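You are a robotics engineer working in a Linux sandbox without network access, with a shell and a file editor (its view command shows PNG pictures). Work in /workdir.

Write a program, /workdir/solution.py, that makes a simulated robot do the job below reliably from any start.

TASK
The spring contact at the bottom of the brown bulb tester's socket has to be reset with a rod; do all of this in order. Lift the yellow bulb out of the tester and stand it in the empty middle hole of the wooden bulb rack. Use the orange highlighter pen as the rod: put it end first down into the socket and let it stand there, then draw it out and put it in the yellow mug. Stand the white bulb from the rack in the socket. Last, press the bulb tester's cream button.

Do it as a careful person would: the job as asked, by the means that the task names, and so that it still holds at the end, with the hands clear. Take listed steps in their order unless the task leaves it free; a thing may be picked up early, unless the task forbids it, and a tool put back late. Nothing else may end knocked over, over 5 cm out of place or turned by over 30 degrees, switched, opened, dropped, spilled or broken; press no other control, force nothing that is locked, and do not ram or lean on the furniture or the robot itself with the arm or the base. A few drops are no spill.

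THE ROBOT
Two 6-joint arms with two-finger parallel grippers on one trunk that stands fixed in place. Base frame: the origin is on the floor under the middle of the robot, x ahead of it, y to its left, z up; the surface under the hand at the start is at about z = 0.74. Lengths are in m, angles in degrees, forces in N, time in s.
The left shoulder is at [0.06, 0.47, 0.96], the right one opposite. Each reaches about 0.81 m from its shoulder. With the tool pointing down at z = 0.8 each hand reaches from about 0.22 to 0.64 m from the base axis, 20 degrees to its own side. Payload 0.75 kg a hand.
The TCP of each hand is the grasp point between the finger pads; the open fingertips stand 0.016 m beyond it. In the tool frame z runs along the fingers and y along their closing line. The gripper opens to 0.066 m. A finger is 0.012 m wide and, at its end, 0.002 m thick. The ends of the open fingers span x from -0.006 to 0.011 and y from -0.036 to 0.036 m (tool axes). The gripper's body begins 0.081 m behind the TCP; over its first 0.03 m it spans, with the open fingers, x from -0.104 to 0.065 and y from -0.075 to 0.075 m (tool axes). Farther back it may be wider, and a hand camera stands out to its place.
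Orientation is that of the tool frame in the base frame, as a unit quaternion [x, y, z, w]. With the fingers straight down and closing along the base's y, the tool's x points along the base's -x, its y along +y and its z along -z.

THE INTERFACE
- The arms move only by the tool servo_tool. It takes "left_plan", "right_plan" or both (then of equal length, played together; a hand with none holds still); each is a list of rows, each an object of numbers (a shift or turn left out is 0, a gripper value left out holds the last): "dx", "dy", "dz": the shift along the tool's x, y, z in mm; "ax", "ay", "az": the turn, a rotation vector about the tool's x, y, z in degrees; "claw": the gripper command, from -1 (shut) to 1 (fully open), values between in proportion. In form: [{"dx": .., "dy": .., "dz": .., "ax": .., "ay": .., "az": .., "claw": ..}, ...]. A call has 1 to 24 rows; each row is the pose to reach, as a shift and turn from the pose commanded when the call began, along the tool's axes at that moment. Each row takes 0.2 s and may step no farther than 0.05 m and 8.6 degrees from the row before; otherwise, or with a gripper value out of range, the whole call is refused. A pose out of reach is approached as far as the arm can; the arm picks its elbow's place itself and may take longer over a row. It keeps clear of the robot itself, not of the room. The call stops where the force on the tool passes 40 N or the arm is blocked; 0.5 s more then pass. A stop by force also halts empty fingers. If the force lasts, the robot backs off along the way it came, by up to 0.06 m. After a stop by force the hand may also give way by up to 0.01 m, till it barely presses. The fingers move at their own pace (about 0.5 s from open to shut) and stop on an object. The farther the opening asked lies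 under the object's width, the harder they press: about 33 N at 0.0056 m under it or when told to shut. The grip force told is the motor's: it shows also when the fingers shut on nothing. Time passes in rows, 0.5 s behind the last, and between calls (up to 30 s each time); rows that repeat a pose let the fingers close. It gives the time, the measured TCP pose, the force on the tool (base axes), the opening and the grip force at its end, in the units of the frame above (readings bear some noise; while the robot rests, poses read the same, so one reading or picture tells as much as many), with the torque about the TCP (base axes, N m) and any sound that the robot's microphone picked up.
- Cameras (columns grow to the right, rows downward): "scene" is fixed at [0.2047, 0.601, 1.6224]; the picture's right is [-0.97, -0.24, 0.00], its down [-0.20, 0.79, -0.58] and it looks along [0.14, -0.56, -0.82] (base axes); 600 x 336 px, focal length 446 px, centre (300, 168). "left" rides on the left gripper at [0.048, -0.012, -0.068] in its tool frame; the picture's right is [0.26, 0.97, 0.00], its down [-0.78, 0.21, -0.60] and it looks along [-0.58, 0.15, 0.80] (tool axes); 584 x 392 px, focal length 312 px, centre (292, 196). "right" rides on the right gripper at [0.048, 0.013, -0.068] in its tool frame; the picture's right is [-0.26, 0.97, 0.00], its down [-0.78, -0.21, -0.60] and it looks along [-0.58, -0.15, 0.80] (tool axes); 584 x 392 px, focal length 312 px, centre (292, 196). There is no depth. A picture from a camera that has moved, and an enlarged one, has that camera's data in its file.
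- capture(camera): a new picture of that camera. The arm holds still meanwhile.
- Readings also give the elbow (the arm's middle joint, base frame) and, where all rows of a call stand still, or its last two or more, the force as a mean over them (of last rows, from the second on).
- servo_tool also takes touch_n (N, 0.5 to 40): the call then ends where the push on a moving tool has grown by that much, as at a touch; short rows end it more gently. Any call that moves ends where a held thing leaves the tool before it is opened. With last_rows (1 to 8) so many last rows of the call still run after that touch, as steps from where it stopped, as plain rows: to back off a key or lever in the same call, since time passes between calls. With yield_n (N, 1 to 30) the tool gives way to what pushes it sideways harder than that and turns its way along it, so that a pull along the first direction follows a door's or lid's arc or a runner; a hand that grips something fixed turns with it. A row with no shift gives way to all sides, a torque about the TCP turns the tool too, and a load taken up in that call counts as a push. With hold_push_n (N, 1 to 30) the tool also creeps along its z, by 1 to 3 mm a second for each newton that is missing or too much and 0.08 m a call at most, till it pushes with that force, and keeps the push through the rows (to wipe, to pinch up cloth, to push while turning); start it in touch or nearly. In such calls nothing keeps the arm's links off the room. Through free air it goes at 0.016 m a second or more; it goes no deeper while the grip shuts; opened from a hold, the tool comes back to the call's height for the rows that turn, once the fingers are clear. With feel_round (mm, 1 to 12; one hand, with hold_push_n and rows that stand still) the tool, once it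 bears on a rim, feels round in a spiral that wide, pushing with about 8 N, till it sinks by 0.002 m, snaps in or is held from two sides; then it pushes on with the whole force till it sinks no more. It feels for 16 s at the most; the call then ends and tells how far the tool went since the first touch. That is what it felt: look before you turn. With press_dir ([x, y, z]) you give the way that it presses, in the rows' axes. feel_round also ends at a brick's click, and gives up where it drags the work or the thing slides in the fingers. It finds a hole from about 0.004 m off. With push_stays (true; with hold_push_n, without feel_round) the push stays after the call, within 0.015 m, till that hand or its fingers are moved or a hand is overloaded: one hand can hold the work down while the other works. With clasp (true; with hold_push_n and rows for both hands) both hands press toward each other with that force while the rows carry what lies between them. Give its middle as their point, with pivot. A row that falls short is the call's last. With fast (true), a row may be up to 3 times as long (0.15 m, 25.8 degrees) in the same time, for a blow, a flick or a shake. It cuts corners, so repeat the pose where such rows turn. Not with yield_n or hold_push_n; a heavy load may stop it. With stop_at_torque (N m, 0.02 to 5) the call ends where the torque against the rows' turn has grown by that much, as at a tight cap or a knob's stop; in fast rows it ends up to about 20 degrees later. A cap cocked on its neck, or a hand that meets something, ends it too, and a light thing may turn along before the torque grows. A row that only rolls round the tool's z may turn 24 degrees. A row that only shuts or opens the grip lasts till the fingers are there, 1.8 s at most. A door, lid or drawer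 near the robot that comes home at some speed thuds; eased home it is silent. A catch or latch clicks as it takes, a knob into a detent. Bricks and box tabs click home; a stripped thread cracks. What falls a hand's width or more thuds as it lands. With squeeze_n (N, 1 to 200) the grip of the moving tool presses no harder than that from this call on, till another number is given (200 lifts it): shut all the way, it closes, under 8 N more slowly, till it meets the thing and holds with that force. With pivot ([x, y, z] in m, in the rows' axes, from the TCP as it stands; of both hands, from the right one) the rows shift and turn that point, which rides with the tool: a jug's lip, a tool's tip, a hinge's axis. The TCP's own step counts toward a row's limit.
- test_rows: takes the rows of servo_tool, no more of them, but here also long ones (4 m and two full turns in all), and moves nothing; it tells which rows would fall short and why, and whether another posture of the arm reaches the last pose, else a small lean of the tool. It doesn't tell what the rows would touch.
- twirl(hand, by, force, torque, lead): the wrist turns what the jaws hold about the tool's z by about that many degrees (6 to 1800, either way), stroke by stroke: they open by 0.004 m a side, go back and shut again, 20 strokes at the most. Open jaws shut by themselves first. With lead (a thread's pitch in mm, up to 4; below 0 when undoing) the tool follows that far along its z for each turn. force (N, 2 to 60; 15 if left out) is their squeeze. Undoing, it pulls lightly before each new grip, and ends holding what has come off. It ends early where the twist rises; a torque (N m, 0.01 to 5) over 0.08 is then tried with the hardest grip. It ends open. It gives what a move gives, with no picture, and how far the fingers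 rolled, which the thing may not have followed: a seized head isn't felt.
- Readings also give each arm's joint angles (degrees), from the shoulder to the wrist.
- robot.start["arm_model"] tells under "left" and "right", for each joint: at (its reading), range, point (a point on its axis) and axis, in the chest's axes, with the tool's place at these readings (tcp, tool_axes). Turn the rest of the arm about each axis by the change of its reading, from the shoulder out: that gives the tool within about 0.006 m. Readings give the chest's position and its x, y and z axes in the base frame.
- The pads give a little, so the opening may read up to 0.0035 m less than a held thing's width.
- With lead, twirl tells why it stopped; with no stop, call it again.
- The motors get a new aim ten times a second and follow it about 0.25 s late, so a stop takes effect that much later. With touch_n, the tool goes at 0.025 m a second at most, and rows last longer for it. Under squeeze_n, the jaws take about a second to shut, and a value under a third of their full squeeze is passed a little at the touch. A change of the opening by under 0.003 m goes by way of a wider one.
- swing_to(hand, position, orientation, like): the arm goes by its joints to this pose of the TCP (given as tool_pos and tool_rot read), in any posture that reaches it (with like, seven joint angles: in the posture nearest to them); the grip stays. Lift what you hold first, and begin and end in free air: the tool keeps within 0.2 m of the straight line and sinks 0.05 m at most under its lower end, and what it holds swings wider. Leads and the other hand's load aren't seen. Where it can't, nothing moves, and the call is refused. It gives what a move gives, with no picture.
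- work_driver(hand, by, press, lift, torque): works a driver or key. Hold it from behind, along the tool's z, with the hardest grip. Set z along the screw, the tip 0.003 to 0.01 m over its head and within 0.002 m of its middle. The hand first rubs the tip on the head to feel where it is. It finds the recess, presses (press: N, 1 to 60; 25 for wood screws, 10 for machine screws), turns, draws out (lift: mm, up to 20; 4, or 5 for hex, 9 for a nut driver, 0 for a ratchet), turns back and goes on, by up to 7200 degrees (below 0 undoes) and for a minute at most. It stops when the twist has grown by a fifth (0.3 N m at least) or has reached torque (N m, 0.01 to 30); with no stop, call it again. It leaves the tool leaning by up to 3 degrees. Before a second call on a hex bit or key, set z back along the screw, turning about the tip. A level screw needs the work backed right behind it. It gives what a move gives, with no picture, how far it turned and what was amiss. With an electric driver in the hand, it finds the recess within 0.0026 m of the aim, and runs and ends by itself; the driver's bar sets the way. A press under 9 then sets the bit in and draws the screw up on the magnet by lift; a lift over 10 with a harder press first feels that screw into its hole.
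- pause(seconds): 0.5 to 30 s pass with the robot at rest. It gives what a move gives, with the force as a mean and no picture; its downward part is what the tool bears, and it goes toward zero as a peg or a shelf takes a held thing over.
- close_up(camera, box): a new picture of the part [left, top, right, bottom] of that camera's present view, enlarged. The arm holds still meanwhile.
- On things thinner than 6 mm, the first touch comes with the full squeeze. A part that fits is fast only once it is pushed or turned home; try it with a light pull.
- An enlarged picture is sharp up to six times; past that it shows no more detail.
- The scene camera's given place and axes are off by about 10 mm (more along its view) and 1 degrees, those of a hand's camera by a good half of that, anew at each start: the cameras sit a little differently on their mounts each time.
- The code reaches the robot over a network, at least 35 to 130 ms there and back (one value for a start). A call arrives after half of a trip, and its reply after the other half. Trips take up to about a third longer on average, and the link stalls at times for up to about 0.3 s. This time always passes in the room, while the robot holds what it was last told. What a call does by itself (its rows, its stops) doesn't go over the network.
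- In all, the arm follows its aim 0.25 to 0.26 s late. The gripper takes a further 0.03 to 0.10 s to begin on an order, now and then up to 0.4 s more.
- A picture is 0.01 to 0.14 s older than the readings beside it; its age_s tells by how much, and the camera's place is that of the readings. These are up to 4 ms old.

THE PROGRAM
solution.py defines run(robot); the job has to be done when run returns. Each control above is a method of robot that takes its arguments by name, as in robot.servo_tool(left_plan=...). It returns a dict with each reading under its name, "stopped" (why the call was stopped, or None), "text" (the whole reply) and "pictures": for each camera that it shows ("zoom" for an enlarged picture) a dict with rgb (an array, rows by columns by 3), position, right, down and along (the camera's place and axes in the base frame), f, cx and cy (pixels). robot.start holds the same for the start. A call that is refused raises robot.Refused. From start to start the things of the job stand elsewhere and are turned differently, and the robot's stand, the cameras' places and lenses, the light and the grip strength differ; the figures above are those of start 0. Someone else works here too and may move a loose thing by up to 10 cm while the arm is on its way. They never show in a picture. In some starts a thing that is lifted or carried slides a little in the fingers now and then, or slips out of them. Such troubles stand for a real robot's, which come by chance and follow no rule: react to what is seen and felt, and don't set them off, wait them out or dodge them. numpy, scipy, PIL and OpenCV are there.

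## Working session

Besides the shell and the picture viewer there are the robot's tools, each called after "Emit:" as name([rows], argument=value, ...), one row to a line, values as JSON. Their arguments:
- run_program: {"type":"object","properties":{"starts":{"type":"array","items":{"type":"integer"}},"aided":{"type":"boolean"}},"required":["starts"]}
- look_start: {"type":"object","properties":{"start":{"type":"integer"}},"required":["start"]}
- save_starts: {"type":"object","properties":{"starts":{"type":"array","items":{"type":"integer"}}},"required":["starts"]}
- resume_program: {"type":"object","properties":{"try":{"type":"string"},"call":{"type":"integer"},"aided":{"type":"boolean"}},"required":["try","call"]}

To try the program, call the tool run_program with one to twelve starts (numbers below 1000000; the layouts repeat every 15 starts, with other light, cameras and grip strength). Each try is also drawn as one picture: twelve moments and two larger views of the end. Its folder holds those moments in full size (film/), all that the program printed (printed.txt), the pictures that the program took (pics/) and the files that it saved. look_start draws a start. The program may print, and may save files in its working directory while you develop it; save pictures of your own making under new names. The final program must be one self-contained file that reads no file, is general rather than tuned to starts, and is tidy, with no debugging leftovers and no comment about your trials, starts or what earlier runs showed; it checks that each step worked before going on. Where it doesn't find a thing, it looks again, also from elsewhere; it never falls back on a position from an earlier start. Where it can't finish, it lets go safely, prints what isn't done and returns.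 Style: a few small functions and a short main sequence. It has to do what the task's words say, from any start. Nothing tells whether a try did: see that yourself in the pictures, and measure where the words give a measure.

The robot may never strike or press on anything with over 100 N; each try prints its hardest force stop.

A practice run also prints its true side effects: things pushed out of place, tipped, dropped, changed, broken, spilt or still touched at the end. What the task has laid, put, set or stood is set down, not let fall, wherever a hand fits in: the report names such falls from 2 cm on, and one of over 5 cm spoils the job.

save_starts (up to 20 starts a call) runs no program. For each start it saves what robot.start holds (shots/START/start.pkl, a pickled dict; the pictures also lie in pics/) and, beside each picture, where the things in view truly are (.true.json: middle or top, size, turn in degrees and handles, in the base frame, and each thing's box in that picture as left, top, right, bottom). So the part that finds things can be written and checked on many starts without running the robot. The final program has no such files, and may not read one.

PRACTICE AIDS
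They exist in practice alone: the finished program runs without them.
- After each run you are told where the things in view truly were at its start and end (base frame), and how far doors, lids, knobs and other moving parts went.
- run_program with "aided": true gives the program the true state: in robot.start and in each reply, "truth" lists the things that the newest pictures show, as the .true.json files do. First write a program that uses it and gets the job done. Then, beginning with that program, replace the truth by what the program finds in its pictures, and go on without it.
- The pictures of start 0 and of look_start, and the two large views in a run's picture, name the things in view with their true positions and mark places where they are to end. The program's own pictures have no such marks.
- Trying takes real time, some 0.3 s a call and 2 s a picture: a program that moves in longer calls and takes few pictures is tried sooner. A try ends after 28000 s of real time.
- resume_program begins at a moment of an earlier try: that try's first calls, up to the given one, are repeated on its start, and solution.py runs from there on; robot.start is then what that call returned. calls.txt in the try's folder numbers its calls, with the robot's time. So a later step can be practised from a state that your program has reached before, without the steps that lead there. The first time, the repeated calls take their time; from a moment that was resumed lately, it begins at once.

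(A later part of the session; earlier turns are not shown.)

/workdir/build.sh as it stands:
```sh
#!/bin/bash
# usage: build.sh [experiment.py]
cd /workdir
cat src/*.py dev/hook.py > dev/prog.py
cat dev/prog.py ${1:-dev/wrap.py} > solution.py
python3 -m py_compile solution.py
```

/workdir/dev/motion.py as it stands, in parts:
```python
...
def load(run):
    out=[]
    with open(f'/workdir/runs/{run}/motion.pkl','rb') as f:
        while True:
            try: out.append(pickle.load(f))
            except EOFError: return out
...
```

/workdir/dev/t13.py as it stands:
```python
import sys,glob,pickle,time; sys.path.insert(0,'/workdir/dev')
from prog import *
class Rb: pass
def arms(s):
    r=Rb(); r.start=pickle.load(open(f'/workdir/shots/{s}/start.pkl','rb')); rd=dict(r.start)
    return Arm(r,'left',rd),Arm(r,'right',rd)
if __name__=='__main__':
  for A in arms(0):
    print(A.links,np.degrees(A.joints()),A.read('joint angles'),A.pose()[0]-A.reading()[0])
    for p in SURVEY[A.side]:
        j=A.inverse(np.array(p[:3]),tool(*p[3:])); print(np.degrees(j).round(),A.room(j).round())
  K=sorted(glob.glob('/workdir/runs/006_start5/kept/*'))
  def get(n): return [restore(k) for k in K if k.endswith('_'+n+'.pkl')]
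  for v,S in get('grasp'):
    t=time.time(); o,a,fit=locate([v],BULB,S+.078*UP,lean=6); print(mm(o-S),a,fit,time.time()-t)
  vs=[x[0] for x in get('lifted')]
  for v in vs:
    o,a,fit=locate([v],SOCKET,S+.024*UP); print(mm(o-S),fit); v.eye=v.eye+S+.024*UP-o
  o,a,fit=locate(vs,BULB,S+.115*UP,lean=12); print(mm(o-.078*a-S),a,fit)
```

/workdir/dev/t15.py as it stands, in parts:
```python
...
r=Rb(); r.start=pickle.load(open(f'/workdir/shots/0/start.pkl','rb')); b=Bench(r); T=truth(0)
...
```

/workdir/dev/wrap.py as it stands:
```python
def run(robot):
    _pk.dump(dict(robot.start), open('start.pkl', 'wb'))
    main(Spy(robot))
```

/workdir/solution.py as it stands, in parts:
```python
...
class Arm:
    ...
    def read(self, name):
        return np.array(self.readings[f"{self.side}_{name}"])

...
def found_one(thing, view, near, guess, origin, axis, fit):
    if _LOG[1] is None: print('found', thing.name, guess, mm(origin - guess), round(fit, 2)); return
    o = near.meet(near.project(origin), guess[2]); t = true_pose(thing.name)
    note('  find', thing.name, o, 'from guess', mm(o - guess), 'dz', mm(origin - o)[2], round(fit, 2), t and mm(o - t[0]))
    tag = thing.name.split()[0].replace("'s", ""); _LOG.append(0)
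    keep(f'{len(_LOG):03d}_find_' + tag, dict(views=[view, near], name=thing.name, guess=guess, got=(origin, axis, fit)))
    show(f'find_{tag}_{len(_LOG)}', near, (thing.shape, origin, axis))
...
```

Emit:
run_program(starts=[1,3,8,10,13,14], aided=true)

```text
start 1: the program crashed; ended at 107 s after 84 calls; force stops 0; side effects: dead bulb is still touched; picture: runs/012_start1/film.png
truly, at the start (base frame, m): yellow light bulb middle [0.68, 0.15, 0.849], turned -90.0 degrees; bulb rack middle cup top [0.5, -0.05, 0.75], turned -90.0 degrees; highlighter middle [0.299, -0.061, 0.748], turned 165.0 degrees; bulb tester socket top [0.68, 0.15, 0.795], turned -90.0 degrees; mug middle [0.284, 0.157, 0.787], turned 98.0 degrees; white light bulb middle [0.5, 0.025, 0.804], turned -90.0 degrees; bulb tester test button middle [0.62, 0.11, 0.793], slid to -0.0 (shut 0.0, open 0.003); blue light bulb middle [0.5, -0.125, 0.804], turned -90.0 degrees; D battery middle [0.485, 0.225, 0.759], turned -90.0 degrees; teal nine volt battery middle [0.485, 0.145, 0.752], turned -90.0 degrees; rechargeable AA battery middle [0.475, 0.295, 0.751], turned -90.0 degrees; battery tray middle [0.51, 0.215, 0.75], turned -90.0 degrees; AA battery middle [0.52, 0.145, 0.751], turned -90.0 degrees; C battery middle [0.535, 0.225, 0.756], turned -90.0 degrees; rechargeable AA battery middle [0.498, 0.295, 0.751], turned -90.0 degrees; AA battery middle [0.542, 0.145, 0.751], turned -90.0 degrees
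truly, at the end (base frame, m): yellow light bulb middle [0.681, 0.149, 0.849], turned -90.0 degrees; bulb rack middle cup top [0.5, -0.05, 0.75], turned -90.0 degrees; highlighter middle [0.299, -0.061, 0.748], turned 165.0 degrees; bulb tester socket top [0.68, 0.15, 0.795], turned -90.0 degrees; mug middle [0.284, 0.157, 0.787], turned 98.0 degrees; white light bulb middle [0.5, 0.025, 0.804], turned -90.0 degrees; bulb tester test button middle [0.62, 0.11, 0.793], slid to -0.0 (shut 0.0, open 0.003); bulb tester middle [0.66, 0.15, 0.778], turned -90.0 degrees; bulb tester cord middle [0.797, 0.149, 0.759]; AA battery middle [0.542, 0.145, 0.751], turned -90.0 degrees; AA battery middle [0.52, 0.145, 0.751], turned -90.0 degrees; C battery middle [0.535, 0.225, 0.756], turned -90.0 degrees; battery charger start button middle [0.613, 0.326, 0.789], slid to -0.0 (shut 0.0, open 0.003); battery tray middle [0.51, 0.215, 0.75], turned -90.0 degrees; teal nine volt battery middle [0.485, 0.145, 0.752], turned -90.0 degrees; battery charger lid middle [0.672, 0.36, 0.79], turned to -0.0 degrees (shut 0.0, open 100.0)
truly, parts that move: bulb tester test button slides from 0 (shut) to 3 (open) mm: -0 at the start, -0 to -0 on the way, -0 at the end; battery tester test button slides from 0 (shut) to 3 (open) mm: -0 at the start, -0 to -0 on the way, -0 at the end; battery tester plus contact slides from 0 (shut) to 1 (open) mm: -0 at the start, -0 to -0 on the way, -0 at the end; battery tester sliding contact slides from 0 (shut) to 20 (open) mm: 0 at the start, 0 to 0 on the way, 0 at the end; computer tower disc tray slides from 0 (shut) to 140 (open) mm: 0 at the start, 0 to 0 on the way, 0 at the end; tape rewinder lid turns from 0 (shut) to 100 (open) degrees: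 -0 at the start, -0 to -0 on the way, -0 at the end; battery charger start button slides from 0 (shut) to 3 (open) mm: -0 at the start, -0 to -0 on the way, -0 at the end; smoke alarm battery door turns from 0 (shut) to 100 (open) degrees: -0 at the start, -0 to -0 on the way, -0 at the end
Traceback (most recent call last):
  File "solution.py", line 994, in run
    main(Spy(robot))
    ~~~~^^^^^^^^^^^^
  File "solution.py", line 872, in main
    step(*things)
    ~~~~^^^^^^^^^
  File "solution.py", line 827, in transfer
    if self.take(self.left, thing, taking):
       ~~~~~~~~~^^^^^^^^^^^^^^^^^^^^^^^^^^
  File "solution.py", line 782, in take
    if not (holds(arm, thing) and self.carry(arm, thing, clear, axes, 0.004)):
            ^^^^^
NameError: name 'holds' is not defined. Did you mean: 'hole'?

start 3: the program crashed; ended at 109 s after 89 calls; force stops 0; side effects: dead bulb is still touched; picture: runs/012_start3/film.png
truly, at the start (base frame, m): yellow light bulb middle [0.68, 0.15, 0.849], turned -90.0 degrees; bulb rack middle cup top [0.5, -0.05, 0.75], turned -90.0 degrees; highlighter middle [0.323, -0.084, 0.748], turned -179.0 degrees; bulb tester socket top [0.68, 0.15, 0.795], turned -90.0 degrees; mug middle [0.23, 0.282, 0.787], turned 108.0 degrees; white light bulb middle [0.5, 0.025, 0.804], turned -90.0 degrees; bulb tester test button middle [0.62, 0.11, 0.793], slid to -0.0 (shut 0.0, open 0.003); blue light bulb middle [0.5, -0.125, 0.804], turned -90.0 degrees; D battery middle [0.485, 0.225, 0.759], turned -90.0 degrees; rechargeable AA battery middle [0.475, 0.295, 0.751], turned -90.0 degrees; teal nine volt battery middle [0.485, 0.145, 0.752], turned -90.0 degrees; rechargeable AA battery middle [0.498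, 0.295, 0.751], turned -90.0 degrees; battery tray middle [0.51, 0.215, 0.75], turned -90.0 degrees; C battery middle [0.535, 0.225, 0.756], turned -90.0 degrees; battery tester test button middle [0.487, 0.372, 0.771], slid to -0.0 (shut 0.0, open 0.003); rechargeable AA battery middle [0.521, 0.295, 0.751], turned -90.0 degrees
truly, at the end (base frame, m): yellow light bulb middle [0.682, 0.149, 0.85], turned -88.0 degrees; bulb rack middle cup top [0.5, -0.05, 0.75], turned -90.0 degrees; highlighter middle [0.323, -0.084, 0.748], turned -179.0 degrees; bulb tester socket top [0.68, 0.15, 0.795], turned -90.0 degrees; mug middle [0.23, 0.282, 0.787], turned 108.0 degrees; white light bulb middle [0.5, 0.025, 0.804], turned -90.0 degrees; bulb tester test button middle [0.62, 0.11, 0.793], slid to -0.0 (shut 0.0, open 0.003); bulb tester middle [0.66, 0.15, 0.778], turned -90.0 degrees; bulb tester cord middle [0.797, 0.149, 0.759]; AA battery middle [0.542, 0.145, 0.751], turned -90.0 degrees; AA battery middle [0.52, 0.145, 0.751], turned -90.0 degrees; C battery middle [0.535, 0.225, 0.756], turned -90.0 degrees; battery tray middle [0.51, 0.215, 0.75], turned -90.0 degrees; battery charger lid middle [0.672, 0.36, 0.79], turned to -0.0 degrees (shut 0.0, open 100.0); teal nine volt battery middle [0.485, 0.145, 0.752], turned -90.0 degrees; rechargeable AA battery middle [0.544, 0.295, 0.751], turned -90.0 degrees
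truly, parts that move: bulb tester test button slides from 0 (shut) to 3 (open) mm: -0 at the start, -0 to -0 on the way, -0 at the end; battery tester test button slides from 0 (shut) to 3 (open) mm: -0 at the start, -0 to -0 on the way, -0 at the end; battery tester plus contact slides from 0 (shut) to 1 (open) mm: -0 at the start, -0 to -0 on the way, -0 at the end; battery tester sliding contact slides from 0 (shut) to 20 (open) mm: 0 at the start, 0 to 0 on the way, 0 at the end; tape rewinder lid turns from 0 (shut) to 100 (open) degrees: -0 at the start, -0 to -0 on the way, -0 at the end; battery charger start button slides from 0 (shut) to 3 (open) mm: -0 at the start, -0 to -0 on the way, -0 at the end; battery charger lid turns from 0 (shut) to 100 (open) degrees: -0 at the start, -0 to -0 on the way, -0 at the end
Traceback (most recent call last):
  File "solution.py", line 994, in run
    main(Spy(robot))
    ~~~~^^^^^^^^^^^^
  File "solution.py", line 872, in main
    step(*things)
    ~~~~^^^^^^^^^
  File "solution.py", line 827, in transfer
    if self.take(self.left, thing, taking):
       ~~~~~~~~~^^^^^^^^^^^^^^^^^^^^^^^^^^
  File "solution.py", line 782, in take
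    if not (holds(arm, thing) and self.carry(arm, thing, clear, axes, 0.004)):
            ^^^^^
NameError: name 'holds' is not defined. Did you mean: 'hole'?

start 8: the program crashed; ended at 115 s after 91 calls; force stops 0; side effects: dead bulb is still touched; picture: runs/012_start8/film.png
truly, at the start (base frame, m): yellow light bulb middle [0.68, 0.15, 0.849], turned -90.0 degrees; bulb rack middle cup top [0.5, -0.05, 0.75], turned -90.0 degrees; highlighter middle [0.227, 0.054, 0.748], turned -72.0 degrees; bulb tester socket top [0.68, 0.15, 0.795], turned -90.0 degrees; mug middle [0.336, 0.215, 0.787], turned 40.0 degrees; white light bulb middle [0.5, 0.025, 0.804], turned -90.0 degrees; bulb tester test button middle [0.62, 0.11, 0.793], slid to -0.0 (shut 0.0, open 0.003); blue light bulb middle [0.5, -0.125, 0.804], turned -90.0 degrees; bulb rack middle [0.5, -0.05, 0.753], turned -90.0 degrees; tape rewinder lid middle [0.654, -0.09, 0.811], turned to -0.0 degrees (shut 0.0, open 100.0); teal nine volt battery middle [0.485, 0.145, 0.752], turned -90.0 degrees; tape rewinder middle [0.655, -0.09, 0.774], turned -90.0 degrees; AA battery middle [0.52, 0.145, 0.751], turned -90.0 degrees; AA battery middle [0.542, 0.145, 0.751], turned -90.0 degrees; video tape middle [0.505, -0.395, 0.777], turned -93.0 degrees; D battery middle [0.485, 0.225, 0.759], turned -90.0 degrees
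truly, at the end (base frame, m): yellow light bulb middle [0.681, 0.149, 0.849], turned -90.0 degrees; highlighter middle [0.227, 0.054, 0.748], turned -72.0 degrees; bulb tester socket top [0.68, 0.15, 0.795], turned -90.0 degrees; mug middle [0.336, 0.215, 0.787], turned 40.0 degrees; white light bulb middle [0.5, 0.025, 0.804], turned -90.0 degrees; bulb tester test button middle [0.62, 0.11, 0.793], slid to -0.0 (shut 0.0, open 0.003); bulb tester middle [0.66, 0.15, 0.778], turned -90.0 degrees; bulb tester cord middle [0.797, 0.149, 0.759]; AA battery middle [0.542, 0.145, 0.751], turned -90.0 degrees; AA battery middle [0.52, 0.145, 0.751], turned -90.0 degrees; C battery middle [0.535, 0.225, 0.756], turned -90.0 degrees; battery charger start button middle [0.613, 0.326, 0.789], slid to -0.0 (shut 0.0, open 0.003); battery tray middle [0.51, 0.215, 0.75], turned -90.0 degrees; teal nine volt battery middle [0.485, 0.145, 0.752], turned -90.0 degrees; battery charger lid middle [0.672, 0.36, 0.79], turned to -0.0 degrees (shut 0.0, open 100.0); rechargeable AA battery middle [0.544, 0.295, 0.751], turned -90.0 degrees
truly, parts that move: bulb tester test button slides from 0 (shut) to 3 (open) mm: -0 at the start, -0 to -0 on the way, -0 at the end; tape rewinder lid turns from 0 (shut) to 100 (open) degrees: -0 at the start, -0 to -0 on the way, -0 at the end; battery tester test button slides from 0 (shut) to 3 (open) mm: -0 at the start, -0 to -0 on the way, -0 at the end; battery tester plus contact slides from 0 (shut) to 1 (open) mm: -0 at the start, -0 to -0 on the way, -0 at the end; battery tester sliding contact slides from 0 (shut) to 20 (open) mm: 0 at the start, 0 to 0 on the way, 0 at the end; battery charger start button slides from 0 (shut)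 to 3 (open) mm: -0 at the start, -0 to -0 on the way, -0 at the end; smoke alarm battery door turns from 0 (shut) to 100 (open) degrees: -0 at the start, -0 to -0 on the way, -0 at the end; battery charger lid turns from 0 (shut) to 100 (open) degrees: -0 at the start, -0 to -0 on the way, -0 at the end
Traceback (most recent call last):
  File "solution.py", line 994, in run
    main(Spy(robot))
    ~~~~^^^^^^^^^^^^
  File "solution.py", line 872, in main
    step(*things)
    ~~~~^^^^^^^^^
  File "solution.py", line 827, in transfer
    if self.take(self.left, thing, taking):
       ~~~~~~~~~^^^^^^^^^^^^^^^^^^^^^^^^^^
  File "solution.py", line 782, in take
    if not (holds(arm, thing) and self.carry(arm, thing, clear, axes, 0.004)):
            ^^^^^
NameError: name 'holds' is not defined. Did you mean: 'hole'?

start 10: the program crashed; ended at 112 s after 93 calls; force stops 0; side effects: dead bulb is still touched; picture: runs/012_start10/film.png
truly, at the start (base frame, m): yellow light bulb middle [0.68, 0.15, 0.849], turned -90.0 degrees; bulb rack middle cup top [0.5, -0.05, 0.75], turned -90.0 degrees; highlighter middle [0.37, -0.09, 0.748], turned 167.0 degrees; bulb tester socket top [0.68, 0.15, 0.795], turned -90.0 degrees; mug middle [0.282, 0.224, 0.787], turned -169.0 degrees; white light bulb middle [0.5, 0.025, 0.804], turned -90.0 degrees; bulb tester test button middle [0.62, 0.11, 0.793], slid to -0.0 (shut 0.0, open 0.003); blue light bulb middle [0.5, -0.125, 0.804], turned -90.0 degrees; bulb rack middle [0.5, -0.05, 0.753], turned -90.0 degrees; teal nine volt battery middle [0.485, 0.145, 0.752], turned -90.0 degrees; D battery middle [0.485, 0.225, 0.759], turned -90.0 degrees; AA battery middle [0.52, 0.145, 0.751],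 turned -90.0 degrees; tape rewinder lid middle [0.654, -0.09, 0.811], turned to -0.0 degrees (shut 0.0, open 100.0); battery tray middle [0.51, 0.215, 0.75], turned -90.0 degrees; rechargeable AA battery middle [0.475, 0.295, 0.751], turned -90.0 degrees; C battery middle [0.535, 0.225, 0.756], turned -90.0 degrees
truly, at the end (base frame, m): yellow light bulb middle [0.681, 0.151, 0.849], turned -90.0 degrees; bulb rack middle cup top [0.5, -0.05, 0.75], turned -90.0 degrees; highlighter middle [0.37, -0.09, 0.748], turned 167.0 degrees; bulb tester socket top [0.68, 0.15, 0.795], turned -90.0 degrees; mug middle [0.282, 0.224, 0.787], turned -169.0 degrees; white light bulb middle [0.5, 0.025, 0.804], turned -90.0 degrees; bulb tester test button middle [0.62, 0.11, 0.793], slid to -0.0 (shut 0.0, open 0.003); bulb tester middle [0.66, 0.15, 0.778], turned -90.0 degrees; bulb tester cord middle [0.797, 0.149, 0.759]; AA battery middle [0.542, 0.145, 0.751], turned -90.0 degrees; C battery middle [0.535, 0.225, 0.756], turned -90.0 degrees; AA battery middle [0.52, 0.145, 0.751], turned -90.0 degrees; battery charger start button middle [0.613, 0.326, 0.789], slid to -0.0 (shut 0.0, open 0.003); battery tray middle [0.51, 0.215, 0.75], turned -90.0 degrees; battery charger lid middle [0.672, 0.36, 0.79], turned to -0.0 degrees (shut 0.0, open 100.0); teal nine volt battery middle [0.485, 0.145, 0.752], turned -90.0 degrees
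truly, parts that move: bulb tester test button slides from 0 (shut) to 3 (open) mm: -0 at the start, -0 to -0 on the way, -0 at the end; tape rewinder lid turns from 0 (shut) to 100 (open) degrees: -0 at the start, -0 to -0 on the way, -0 at the end; battery tester test button slides from 0 (shut) to 3 (open) mm: -0 at the start, -0 to -0 on the way, -0 at the end; battery tester plus contact slides from 0 (shut) to 1 (open) mm: -0 at the start, -0 to -0 on the way, -0 at the end; battery tester sliding contact slides from 0 (shut) to 20 (open) mm: 0 at the start, 0 to 0 on the way, 0 at the end; battery charger start button slides from 0 (shut) to 3 (open) mm: -0 at the start, -0 to -0 on the way, -0 at the end; smoke alarm battery door turns from 0 (shut) to 100 (open) degrees: -0 at the start, -0 to -0 on the way, -0 at the end; battery charger lid turns from 0 (shut) to 100 (open) degrees: -0 at the start, -0 to -0 on the way, -0 at the end
Traceback (most recent call last):
  File "solution.py", line 994, in run
    main(Spy(robot))
    ~~~~^^^^^^^^^^^^
  File "solution.py", line 872, in main
    step(*things)
    ~~~~^^^^^^^^^
  File "solution.py", line 827, in transfer
    if self.take(self.left, thing, taking):
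       ~~~~~~~~~^^^^^^^^^^^^^^^^^^^^^^^^^^
  File "solution.py", line 782, in take
    if not (holds(arm, thing) and self.carry(arm, thing, clear, axes, 0.004)):
            ^^^^^
NameError: name 'holds' is not defined. Did you mean: 'hole'?

start 13: the program crashed; ended at 113 s after 91 calls; force stops 0; side effects: dead bulb is still touched; picture: runs/012_start13/film.png
truly, at the start (base frame, m): yellow light bulb middle [0.68, 0.15, 0.849], turned -90.0 degrees; bulb rack middle cup top [0.5, -0.05, 0.75], turned -90.0 degrees; highlighter middle [0.387, 0.032, 0.748], turned 106.0 degrees; bulb tester socket top [0.68, 0.15, 0.795], turned -90.0 degrees; mug middle [0.257, 0.198, 0.787], turned 149.0 degrees; white light bulb middle [0.5, 0.025, 0.804], turned -90.0 degrees; bulb tester test button middle [0.62, 0.11, 0.793], slid to -0.0 (shut 0.0, open 0.003); D battery middle [0.485, 0.225, 0.759], turned -90.0 degrees; rechargeable AA battery middle [0.475, 0.295, 0.751], turned -90.0 degrees; teal nine volt battery middle [0.485, 0.145, 0.752], turned -90.0 degrees; rechargeable AA battery middle [0.498, 0.295, 0.751], turned -90.0 degrees; battery tester test button middle [0.487, 0.372, 0.771], slid to -0.0 (shut 0.0, open 0.003); battery tray middle [0.51, 0.215, 0.75], turned -90.0 degrees; C battery middle [0.535, 0.225, 0.756], turned -90.0 degrees; rechargeable AA battery middle [0.521, 0.295, 0.751], turned -90.0 degrees; AA battery middle [0.52, 0.145, 0.751], turned -90.0 degrees
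truly, at the end (base frame, m): yellow light bulb middle [0.687, 0.15, 0.85], turned -89.0 degrees; highlighter middle [0.387, 0.032, 0.748], turned 106.0 degrees; bulb tester socket top [0.68, 0.15, 0.795], turned -90.0 degrees; mug middle [0.257, 0.198, 0.787], turned 149.0 degrees; white light bulb middle [0.5, 0.025, 0.804], turned -90.0 degrees; bulb tester test button middle [0.62, 0.11, 0.793], slid to -0.0 (shut 0.0, open 0.003); bulb tester middle [0.66, 0.15, 0.778], turned -90.0 degrees; bulb tester cord middle [0.797, 0.149, 0.759]; AA battery middle [0.542, 0.145, 0.751], turned -90.0 degrees; AA battery middle [0.52, 0.145, 0.751], turned -90.0 degrees; C battery middle [0.535, 0.225, 0.756], turned -90.0 degrees; battery tray middle [0.51, 0.215, 0.75], turned -90.0 degrees; teal nine volt battery middle [0.485, 0.145, 0.752], turned -90.0 degrees; bulb tester plug middle [0.9, 0.12, 0.782], turned -90.0 degrees; D battery middle [0.485, 0.225, 0.759], turned -90.0 degrees; tape rewinder lid middle [0.654, -0.09, 0.811], turned to -0.0 degrees (shut 0.0, open 100.0)
truly, parts that move: bulb tester test button slides from 0 (shut) to 3 (open) mm: -0 at the start, -0 to -0 on the way, -0 at the end; battery tester test button slides from 0 (shut) to 3 (open) mm: -0 at the start, -0 to -0 on the way, -0 at the end; battery tester plus contact slides from 0 (shut) to 1 (open) mm: -0 at the start, -0 to -0 on the way, -0 at the end; battery tester sliding contact slides from 0 (shut) to 20 (open) mm: 0 at the start, 0 to 0 on the way, 0 at the end; tape rewinder lid turns from 0 (shut) to 100 (open) degrees: -0 at the start, -0 to -0 on the way, -0 at the end; battery charger start button slides from 0 (shut) to 3 (open) mm: -0 at the start, -0 to -0 on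 the way, -0 at the end; smoke alarm battery door turns from 0 (shut) to 100 (open) degrees: -0 at the start, -0 to -0 on the way, -0 at the end; battery charger lid turns from 0 (shut) to 100 (open) degrees: -0 at the start, -0 to -0 on the way, -0 at the end
Traceback (most recent call last):
  File "solution.py", line 994, in run
    main(Spy(robot))
    ~~~~^^^^^^^^^^^^
  File "solution.py", line 872, in main
    step(*things)
    ~~~~^^^^^^^^^
  File "solution.py", line 827, in transfer
    if self.take(self.left, thing, taking):
       ~~~~~~~~~^^^^^^^^^^^^^^^^^^^^^^^^^^
  File "solution.py", line 782, in take
    if not (holds(arm, thing) and self.carry(arm, thing, clear, axes, 0.004)):
            ^^^^^
NameError: name 'holds' is not defined. Did you mean: 'hole'?

start 14: the program crashed; ended at 114 s after 91 calls; force stops 0; side effects: dead bulb is still touched; picture: runs/012_start14/film.png
truly, at the start (base frame, m): yellow light bulb middle [0.68, 0.15, 0.849], turned -90.0 degrees; bulb rack middle cup top [0.5, -0.05, 0.75], turned -90.0 degrees; highlighter middle [0.314, -0.023, 0.748], turned 135.0 degrees; bulb tester socket top [0.68, 0.15, 0.795], turned -90.0 degrees; mug middle [0.271, 0.176, 0.787], turned -86.0 degrees; white light bulb middle [0.5, 0.025, 0.804], turned -90.0 degrees; bulb tester test button middle [0.62, 0.11, 0.793], slid to -0.0 (shut 0.0, open 0.003); blue light bulb middle [0.5, -0.125, 0.804], turned -90.0 degrees; bulb rack middle [0.5, -0.05, 0.753], turned -90.0 degrees; tape rewinder lid middle [0.654, -0.09, 0.811], turned to -0.0 degrees (shut 0.0, open 100.0); D battery middle [0.485, 0.225, 0.759], turned -90.0 degrees; teal nine volt battery middle [0.485, 0.145, 0.752], turned -90.0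 degrees; rechargeable AA battery middle [0.475, 0.295, 0.751], turned -90.0 degrees; AA battery middle [0.52, 0.145, 0.751], turned -90.0 degrees; tape rewinder middle [0.655, -0.09, 0.774], turned -90.0 degrees; battery tray middle [0.51, 0.215, 0.75], turned -90.0 degrees
truly, at the end (base frame, m): yellow light bulb middle [0.685, 0.149, 0.85], turned -89.0 degrees; bulb rack middle cup top [0.5, -0.05, 0.75], turned -90.0 degrees; highlighter middle [0.314, -0.023, 0.748], turned 135.0 degrees; bulb tester socket top [0.68, 0.15, 0.795], turned -90.0 degrees; mug middle [0.271, 0.176, 0.787], turned -86.0 degrees; white light bulb middle [0.5, 0.025, 0.804], turned -90.0 degrees; bulb tester test button middle [0.62, 0.11, 0.793], slid to -0.0 (shut 0.0, open 0.003); bulb tester middle [0.66, 0.15, 0.778], turned -90.0 degrees; bulb tester cord middle [0.797, 0.149, 0.759]; AA battery middle [0.542, 0.145, 0.751], turned -90.0 degrees; AA battery middle [0.52, 0.145, 0.751], turned -90.0 degrees; C battery middle [0.535, 0.225, 0.756], turned -90.0 degrees; battery charger start button middle [0.613, 0.326, 0.789], slid to -0.0 (shut 0.0, open 0.003); battery tray middle [0.51, 0.215, 0.75], turned -90.0 degrees; battery charger lid middle [0.672, 0.36, 0.79], turned to -0.0 degrees (shut 0.0, open 100.0); teal nine volt battery middle [0.485, 0.145, 0.752], turned -90.0 degrees
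truly, parts that move: bulb tester test button slides from 0 (shut) to 3 (open) mm: -0 at the start, -0 to -0 on the way, -0 at the end; tape rewinder lid turns from 0 (shut) to 100 (open) degrees: -0 at the start, -0 to -0 on the way, -0 at the end; battery tester test button slides from 0 (shut) to 3 (open) mm: -0 at the start, -0 to -0 on the way, -0 at the end; battery tester plus contact slides from 0 (shut) to 1 (open) mm: -0 at the start, -0 to -0 on the way, -0 at the end; battery tester sliding contact slides from 0 (shut) to 20 (open) mm: 0 at the start, 0 to 0 on the way, 0 at the end; battery charger start button slides from 0 (shut) to 3 (open) mm: -0 at the start, -0 to -0 on the way, -0 at the end; bulk tape eraser erase button slides from 0 (shut) to 3 (open) mm: -0 at the start, -0 to -0 on the way, -0 at the end; battery charger lid turns from 0 (shut) to 100 (open) degrees: -0 at the start, -0 to -0 on the way, -0 at the end
Traceback (most recent call last):
  File "solution.py", line 994, in run
    main(Spy(robot))
    ~~~~^^^^^^^^^^^^
  File "solution.py", line 872, in main
    step(*things)
    ~~~~^^^^^^^^^
  File "solution.py", line 827, in transfer
    if self.take(self.left, thing, taking):
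       ~~~~~~~~~^^^^^^^^^^^^^^^^^^^^^^^^^^
  File "solution.py", line 782, in take
    if not (holds(arm, thing) and self.carry(arm, thing, clear, axes, 0.004)):
            ^^^^^
NameError: name 'holds' is not defined. Did you mean: 'hole'?
```

```bash
cd /workdir && cat > dev/names.py <<'E'
import dis, builtins, types, sys
src=open('solution.py').read(); code=compile(src,'solution.py','exec'); g={'__name__':'__main__'}; exec(code,g)
def walk(c):
    for i in dis.get_instructions(c):
        if i.opname=='LOAD_GLOBAL' and i.argval not in g and not hasattr(builtins,i.argval): print('UNDEFINED',i.argval,'in',c.co_name)
    for k in c.co_consts:
        if isinstance(k,types.CodeType): walk(k)
walk(code)
E
echo 'python3 dev/names.py' >> build.sh; ./build.sh
for s in 1 8 13; do grep "find\|spot\|miss\|GRIP" runs/012_start$s/log.txt | sed 's/  */ /g; s/from guess//' | cut -c1-140; done;  for s in 3 10 14; do grep "find" runs/012_start$s/log.txt | sed -E 's/.*find (\w+).*dz (\S+) (\S+).*/\1 \3/' | tr '\n' ';'; echo; done
```

```text
UNDEFINED holds in carry
UNDEFINED holds in take
UNDEFINED holds in put
UNDEFINED holds in transfer
[58] find blue bulb [ 0.508 -0.1209 0.828 ]  [-5. 1.1 0. ] dz 2.4 0.44 [ 8. 4.1 -0. ]
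[64] find yellow bulb [0.6864 0.1565 0.873 ]  [-4.8 -2.2 0. ] dz 0.2 0.5 [6.4 6.5 0. ]
[66] find white bulb [0.5073 0.0305 0.828 ]  [5.3 1.6 0. ] dz 5.1 0.45 [ 7.3 5.5 -0. ]
[68] find rack's middle hole [ 0.5073 -0.0455 0.766 ]  [2.3 0.5 0. ] dz 2.2 0.6 [7.3 4.5 0. ]
[70] find button [0.6269 0.1166 0.796 ]  [-24.1 -28.4 0. ] dz 19.2 0.61 [6.9 6.6 0. ]
[72] find mug [0.2933 0.1438 0.835 ]  [ 0. 42.6 0. ] dz -23.5 0.33 [ 6.6 5.6 -0. ]
[72] GRIP yellow bulb 3.7015 (40, 60) 0.5567 [-26. 66. 35. -4. 39. 66.] [-54. 67. 42. 26. 36. 20.]
[78] spot yellow bulb 1 [-0.7 -1.5 1.6] 0.1 0.58
[81] spot yellow bulb 1 [ 0.2 -0.3 -0.1] 0.4 0.55
[83] take miss [0.2 0.2 0.2] [-26.3 13.8 0.1]
[58] find blue bulb [ 0.5049 -0.1241 0.828 ]  [-6.1 1.9 0. ] dz 0.2 0.48 [ 4.9 0.9 -0. ]
[64] find yellow bulb [0.6843 0.1512 0.873 ]  [-2.7 -1.7 0. ] dz 0.2 0.52 [4.3 1.2 0. ]
[66] find white bulb [0.5052 0.0265 0.828 ]  [ 6.2 -1.6 0. ] dz 2.7 0.48 [ 5.2 1.5 -0. ]
[68] find rack's middle hole [ 0.5044 -0.0486 0.766 ]  [ 2.4 -0.6 0. ] dz 0.5 0.63 [4.4 1.4 0. ]
[70] find button [0.6238 0.1114 0.796 ]  [-24.2 -29.6 0. ] dz 21.1 0.7 [3.8 1.4 0. ]
[72] find mug [0.3349 0.1369 0.835 ]  [ 15.7 -22.1 0. ] dz -42.4 0.1 [ 13.5 -65.8 -0. ]
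[77] find mug [0.4938 0.3013 0.835 ]  [ -0.5 -26.9 0. ] dz 6.1 0.2 [172.3 98.5 -0. ]
[79] find mug [0.3254 0.211 0.835 ]  [ 0. 17.6 0. ] dz 4.1 0.6 [ 4. 8.2 -0. ]
[79] GRIP yellow bulb 3.6939 (40, 60) 0.5567 [-27. 66. 35. -3. 39. 65.] [-54. 67. 42. 26. 36. 20.]
[85] spot yellow bulb 1 [-1.8 4. 1.5] 0.1 0.47
[88] spot yellow bulb 1 [ 0.3 0.3 -0.3] 0.3 0.52
[90] take miss [-0.3 -1.4 -0.8] [-23.8 12. 0.8]
[58] find blue bulb [ 0.4996 -0.1223 0.828 ]  [-5.4 1.7 0. ] dz 1.8 0.43 [-0.4 2.7 -0. ]
[64] find yellow bulb [0.6781 0.1535 0.873 ]  [-3.7 -3.8 0. ] dz -0.4 0.51 [-1.9 3.5 0. ]
[66] find white bulb [0.4996 0.0292 0.828 ]  [3.3 0.9 0. ] dz 4.0 0.48 [-0.4 4.2 -0. ]
[68] find rack's middle hole [ 0.4992 -0.0464 0.766 ]  [1.2 0.6 0. ] dz 0.7 0.63 [-0.8 3.6 0. ]
[70] find button [0.6186 0.1137 0.796 ]  [-24.4 -29.3 0. ] dz 21.9 0.66 [-1.4 3.7 0. ]
[72] find mug [0.2845 0.1264 0.835 ]  [ -8.7 -23.5 0. ] dz -56.8 0.24 [ 11.2 -61.9 -0. ]
[77] find mug [0.4889 0.2837 0.835 ]  [ -3.5 -57. 0. ] dz 11.2 0.19 [215.6 95.5 -0. ]
[79] find mug [0.2708 0.1965 0.835 ]  [ 3.7 21.3 0. ] dz -6.7 0.62 [-2.5 8.2 -0. ]
[79] GRIP yellow bulb 3.5165 (40, 60) 0.5567 [-27. 64. 39. -3. 37. 65.] [-54. 66. 44. 27. 36. 18.]
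[85] spot yellow bulb 1 [ 0.6 -2.1 0.2] 0.4 0.51
[88] spot yellow bulb 1 [-0. 0.3 0.9] 0.7 0.55
[90] take miss [ 4. -0.7 7.4] [-7.4 4.1 -2.3]
blue 0.45;yellow 0.52;white 0.48;rack 0.64;button 0.69;mug 0.17;mug 0.69;
blue 0.49;yellow 0.53;white 0.48;rack 0.63;button 0.59;mug 0.1;mug 0.16;mug 0.18;mug 0.61;
blue 0.43;yellow 0.51;white 0.51;rack 0.63;button 0.63;mug 0.18;mug 0.18;mug 0.65;
```

```bash
cd /workdir && cat dev/motion.py; grep -h "miss" runs/012*/log.txt; cd dev; python3 motion.py 012_start13 80 92; python3 motion.py 012_start14 86 92
```

```text
from t13 import *
def load(run):
    out=[]
    with open(f'/workdir/runs/{run}/motion.pkl','rb') as f:
        while True:
            try: out.append(pickle.load(f))
            except EOFError: return out
if __name__=='__main__':
    L=arms(0)[0]; D=np.degrees
    for n,(c0,r0,t0),cs,r1,t1,F,claw in load(sys.argv[1]):
        if int(sys.argv[2])<=n<=int(sys.argv[3]):
            print(n,len(cs),'lead0',D(c0-r0).round(2),'dcmd',D(cs[-1]-c0).round(2),'dread',D(r1-r0).round(2),'lead1',D(cs[-1]-r1).round(2),mm(L.forward(r0)[0]),mm(L.forward(r1)[0]))
[83] take miss [0.2 0.2 0.2] [-26.3  13.8   0.1]
[92] take miss [ 0.4  1.  -0.3] [-12.6   6.    1.7]
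[90] take miss [ 4.  -0.7  7.4] [-7.4  4.1 -2.3]
[90] take miss [ 1.5 -0.2  1.1] [-12.1   6.9  -4.9]
[88] take miss [ 1.1 -0.3  0.1] [-24.3  12.3   0.8]
[90] take miss [-0.3 -1.4 -0.8] [-23.8  12.    0.8]
80 1 lead0 [-0.19  0.56 -0.13  0.51  0.01 -0.18] dcmd [0. 0. 0. 0. 0. 0.] dread [ 0.01  0.02 -0.02 -0.   -0.    0.01] lead1 [-0.2   0.54 -0.11  0.51  0.02 -0.19] [ 333.4  358.9 1069.1] [ 333.5  358.9 1069.1]
82 14 lead0 [-0.2   0.52 -0.09  0.5   0.01 -0.05] dcmd [ -4.13  52.62 -47.63  -4.06 -35.48  68.14] dread [ -3.97  52.81 -47.18  -4.03 -34.68  68.37] lead1 [-0.35  0.33 -0.54  0.46 -0.8  -0.28] [ 333.6  358.9 1069.1] [631.3 176.  993.9]
83 5 lead0 [-0.35  0.33 -0.54  0.46 -0.8  -0.28] dcmd [ -0.16   2.36   8.8   -0.15 -11.02   0.36] dread [ -0.42   2.12   7.81   0.34 -10.87  -0.05] lead1 [-0.09  0.57  0.46 -0.03 -0.94  0.13] [631.3 176.  993.9] [631.3 173.4 936.6]
86 4 lead0 [-0.08  0.52  0.4  -0.03 -0.83  0.14] dcmd [-0.06  8.16 -9.79 -0.06  1.23 -0.73] dread [-0.09  8.23 -8.76  0.25  0.47 -0.87] lead1 [-0.05  0.44 -0.63 -0.34 -0.07  0.27] [631.3 173.3 935.8] [656.1 160.  904.2]
89 5 lead0 [-0.04  0.39 -0.49 -0.36 -0.16  0.3 ] dcmd [ -0.08   8.53 -10.53  -0.04   1.96   0.29] dread [  0.02   8.58 -10.54  -1.02   2.01   0.95] lead1 [-0.14  0.34 -0.48  0.63 -0.2  -0.37] [656.3 159.8 904.4] [677.7 146.4 874.7]
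90 1 lead0 [-0.14  0.34 -0.48  0.63 -0.2  -0.37] dcmd [-0.1  -1.93  0.01  0.79 -0.63 -0.59] dread [-0.03  0.06 -1.26  1.15  0.21 -0.8 ] lead1 [-0.21 -1.65  0.78  0.28 -1.04 -0.15] [677.7 146.4 874.7] [682.2 146.4 882.6]
91 1 lead0 [-0.21 -1.65  0.78  0.28 -1.04 -0.15] dcmd [0. 0. 0. 0. 0. 0.] dread [-0.08  0.01  0.05 -0.13 -0.33  0.17] lead1 [-0.13 -1.66  0.73  0.41 -0.72 -0.32] [682.2 146.4 882.6] [682.2 145.  882.8]
86 4 lead0 [ 0.04  0.48  0.49  0.24 -0.68 -0.09] dcmd [ 2.66  5.33 -5.24 -2.87 -0.67  3.82] dread [ 2.62  5.44 -4.31 -3.06 -0.47  3.76] lead1 [ 0.08  0.37 -0.44  0.43 -0.88 -0.03] [634.7 157.1 942.1] [659.9 172.3 913.1]
89 5 lead0 [ 0.06  0.27 -0.3   0.43 -0.93 -0.04] dcmd [-0.45  8.25 -9.58  0.7   2.1  -1.01] dread [-0.12  8.34 -9.37  0.43  1.28 -0.58] lead1 [-0.27  0.18 -0.51  0.7  -0.11 -0.47] [660.3 172.3 912.9] [681.5 161.1 879.6]
90 1 lead0 [-0.27  0.18 -0.51  0.7  -0.11 -0.47] dcmd [-0.07 -1.74 -0.21  0.18 -0.86  0.56] dread [-0.06  0.05 -0.59  0.3  -0.23  0.34] lead1 [-0.28 -1.62 -0.13  0.58 -0.74 -0.25] [681.5 161.1 879.6] [684.  160.  883.7]
91 1 lead0 [-0.28 -1.62 -0.13  0.58 -0.74 -0.25] dcmd [0. 0. 0. 0. 0. 0.] dread [-0.05  0.01 -0.46  0.14 -0.12 -0.08] lead1 [-0.23 -1.62  0.33  0.44 -0.62 -0.17] [684.  160.  883.7] [685.7 158.9 887.3]
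```

```bash
cd /workdir/dev && cat > t27.py <<'E'
from motion import *
D=np.degrees; rows=[]
for f in sorted(glob.glob('/workdir/runs/*/motion.pkl')):
    run=f.split('/')[-2]
    for n,(c0,r0,t0),cs,r1,t1,F,claw in load(run):
        prev=cs[-2] if len(cs)>1 else c0
        rows.append((run,n,len(cs),D(r1),D(cs[-1]-r1),D(r1-r0),D(cs[-1]-prev),t1-t0,D(c0-r0),D(cs[-1]-c0)))
if __name__=='__main__':
  print(len(rows))
  for sign in (-1,1):
    print('joint3 moving',sign)
    for lo,hi in ((0,28),(28,34),(34,42),(42,55),(55,120)):
        for name,t in (('j2 lead<-1',lambda l:l<-1),('j2 lead>-.3',lambda l:l>-.3)):
            v=[r[4][2] for r in rows if sign*r[5][2]>.3 and lo<r[3][2]<=hi and t(r[4][1])]
            if v: print('  elbow',lo,hi,name,len(v),np.percentile(v,[0,25,50,75,100]).round(2))
E
python3 t27.py
```

```text
483
joint3 moving -1
  elbow 0 28 j2 lead<-1 4 [-0.86 -0.27  0.52  1.13  1.23]
  elbow 0 28 j2 lead>-.3 8 [-1.76 -1.23 -0.6  -0.09  0.91]
  elbow 28 34 j2 lead<-1 5 [-0.46 -0.05  0.24  0.67  0.67]
  elbow 28 34 j2 lead>-.3 5 [-0.5  -0.33 -0.15 -0.07  0.22]
  elbow 34 42 j2 lead<-1 6 [-0.62 -0.26  0.1   0.67  1.05]
  elbow 34 42 j2 lead>-.3 21 [-0.96 -0.48 -0.28  0.03  0.5 ]
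  elbow 42 55 j2 lead<-1 14 [-21.08  -0.98  -0.38  -0.18   0.53]
  elbow 42 55 j2 lead>-.3 57 [-1.27 -0.73 -0.46 -0.27  0.72]
  elbow 55 120 j2 lead<-1 18 [-9.02 -0.78 -0.35 -0.06  0.39]
  elbow 55 120 j2 lead>-.3 79 [-1.24 -0.63 -0.48 -0.27  0.2 ]
joint3 moving 1
  elbow 0 28 j2 lead<-1 2 [-0.14  0.03  0.21  0.39  0.57]
  elbow 34 42 j2 lead<-1 4 [0.45 0.6  0.97 1.41 1.83]
  elbow 34 42 j2 lead>-.3 7 [-0.18  0.28  0.57  0.84  1.15]
  elbow 42 55 j2 lead<-1 8 [-0.5   0.15  0.43  0.67  1.83]
  elbow 42 55 j2 lead>-.3 17 [-0.18  0.89  0.97  1.16  1.62]
  elbow 55 120 j2 lead<-1 56 [-0.72  0.41  0.57  0.76  1.3 ]
  elbow 55 120 j2 lead>-.3 35 [-0.45  0.36  0.59  0.81  1.51]
```

```bash
cd /workdir/dev && cat > t28.py <<'E'
from t27 import *
np.set_printoptions(precision=2,suppress=True,floatmode='fixed',sign=' ')
for r in rows:
    if r[0]==sys.argv[1] and int(sys.argv[2])<=r[1]<=int(sys.argv[3]): print(r[1],r[2],'el %.0f'%r[3][2],'dcmd',r[9][[1,2,4]],'dread',r[5][[1,2,4]],'lead',r[4],'t %.1f'%r[7])
E
python3 t28.py 009_start0 8 50 | head -22; sed -n 89,92p ../runs/012_start13/calls.txt | cut -c1-400
```

```text
10 5 el 64 dcmd [ 6.14 -5.47 -1.75] dread [ 6.19 -5.47 -1.77] lead [-0.17  0.29 -0.13 -0.27 -0.58 -0.01] t 1.8
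11 1 el 63 dcmd [ 0.00  0.00  0.00] dread [ 0.21 -0.32 -0.15] lead [-0.06  0.07  0.20 -0.46 -0.43  0.65] t 1.2
14 1 el 63 dcmd [-2.12  0.36 -0.07] dread [-0.04 -0.01 -0.08] lead [-0.04 -2.04  0.66 -0.32 -0.50  0.23] t 0.9
15 2 el 63 dcmd [-1.14 -0.94  1.41] dread [-0.81  0.02  0.65] lead [-0.00 -2.38 -0.30 -0.16  0.26  0.48] t 0.9
18 2 el 63 dcmd [ 3.40  0.94 -1.39] dread [ 0.96  0.00 -0.62] lead [ 0.03  0.19  0.68 -0.58 -0.58  0.12] t 1.1
19 1 el 63 dcmd [ 0.00  0.00  0.00] dread [ 0.03  0.03  0.07] lead [-0.03  0.16  0.65  0.19 -0.65 -0.86] t 1.8
20 3 el 69 dcmd [-9.30  6.90  2.31] dread [-6.73  6.24  1.85] lead [ 0.11 -2.41  1.30 -0.41 -0.19  0.63] t 1.2
23 6 el 64 dcmd [ 9.19 -7.69 -2.13] dread [ 6.11 -5.71 -2.14] lead [-0.13  0.74 -0.78  0.10 -0.25  0.03] t 2.1
24 1 el 63 dcmd [ 0.00  0.00  0.00] dread [ 0.29 -0.47  0.11] lead [-0.07  0.46 -0.31 -0.16 -0.36  0.29] t 1.1
27 1 el 64 dcmd [-3.06  1.80 -0.41] dread [-0.57  1.11 -0.25] lead [-0.24 -2.07  0.46 -0.09 -0.54 -0.01] t 0.9
28 2 el 64 dcmd [-1.04 -1.20  1.25] dread [-0.82 -0.55  0.72] lead [-0.22 -2.28 -0.19 -0.41 -0.00  0.66] t 1.0
31 2 el 63 dcmd [ 4.00 -0.37 -0.99] dread [ 1.47 -0.42 -0.72] lead [ 0.16  0.28 -0.02  0.02 -0.41  0.19] t 1.1
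32 1 el 63 dcmd [ 0.00  0.00  0.00] dread [ 0.01 -0.04 -0.02] lead [ 0.17  0.27  0.02 -0.19 -0.39  0.70] t 1.4
33 3 el 70 dcmd [-8.88  7.06  2.33] dread [-6.67  6.26  1.93] lead [ 0.33 -1.94  0.82 -0.47  0.01  0.82] t 1.2
36 6 el 63 dcmd [ 9.44 -7.74 -1.97] dread [ 7.32 -6.98 -1.66] lead [-0.07  0.27 -0.09 -0.25 -0.38  0.09] t 2.0
37 1 el 62 dcmd [ 0.00  0.00  0.00] dread [ 0.15 -0.27 -0.08] lead [-0.01  0.11  0.17 -0.46 -0.30  0.64] t 1.0
40 1 el 62 dcmd [ 0.35 -0.69  0.77] dread [ 0.23 -0.45  0.25] lead [ 0.29  0.14  0.12 -0.08 -0.01  0.30] t 0.9
41 2 el 61 dcmd [-3.34 -0.40  0.75] dread [-0.54 -0.40  0.94] lead [ 0.28 -2.66  0.12  0.10 -0.20 -0.09] t 0.9
44 2 el 63 dcmd [ 2.98  1.77 -1.74] dread [ 0.32  1.00 -1.50] lead [-0.00  0.20  0.82 -0.90 -0.23  1.08] t 1.1
45 1 el 63 dcmd [ 0.00  0.00  0.00] dread [ 0.02  0.01  0.03] lead [-0.04  0.17  0.81 -0.34 -0.26  0.19] t 1.8
46 3 el 70 dcmd [-9.40  6.79  2.15] dread [-7.41  7.34  1.48] lead [ 0.14 -1.82  0.25 -0.15  0.42 -0.07] t 1.2
49 6 el 64 dcmd [ 9.49 -7.81 -1.54] dread [ 6.95 -6.34 -1.24] lead [-0.25  0.76 -1.22  0.97 -0.11 -1.21] t 2.1
89 110.8 s servo_tool
90 111.8 s servo_tool
91 112.7 s servo_tool
```

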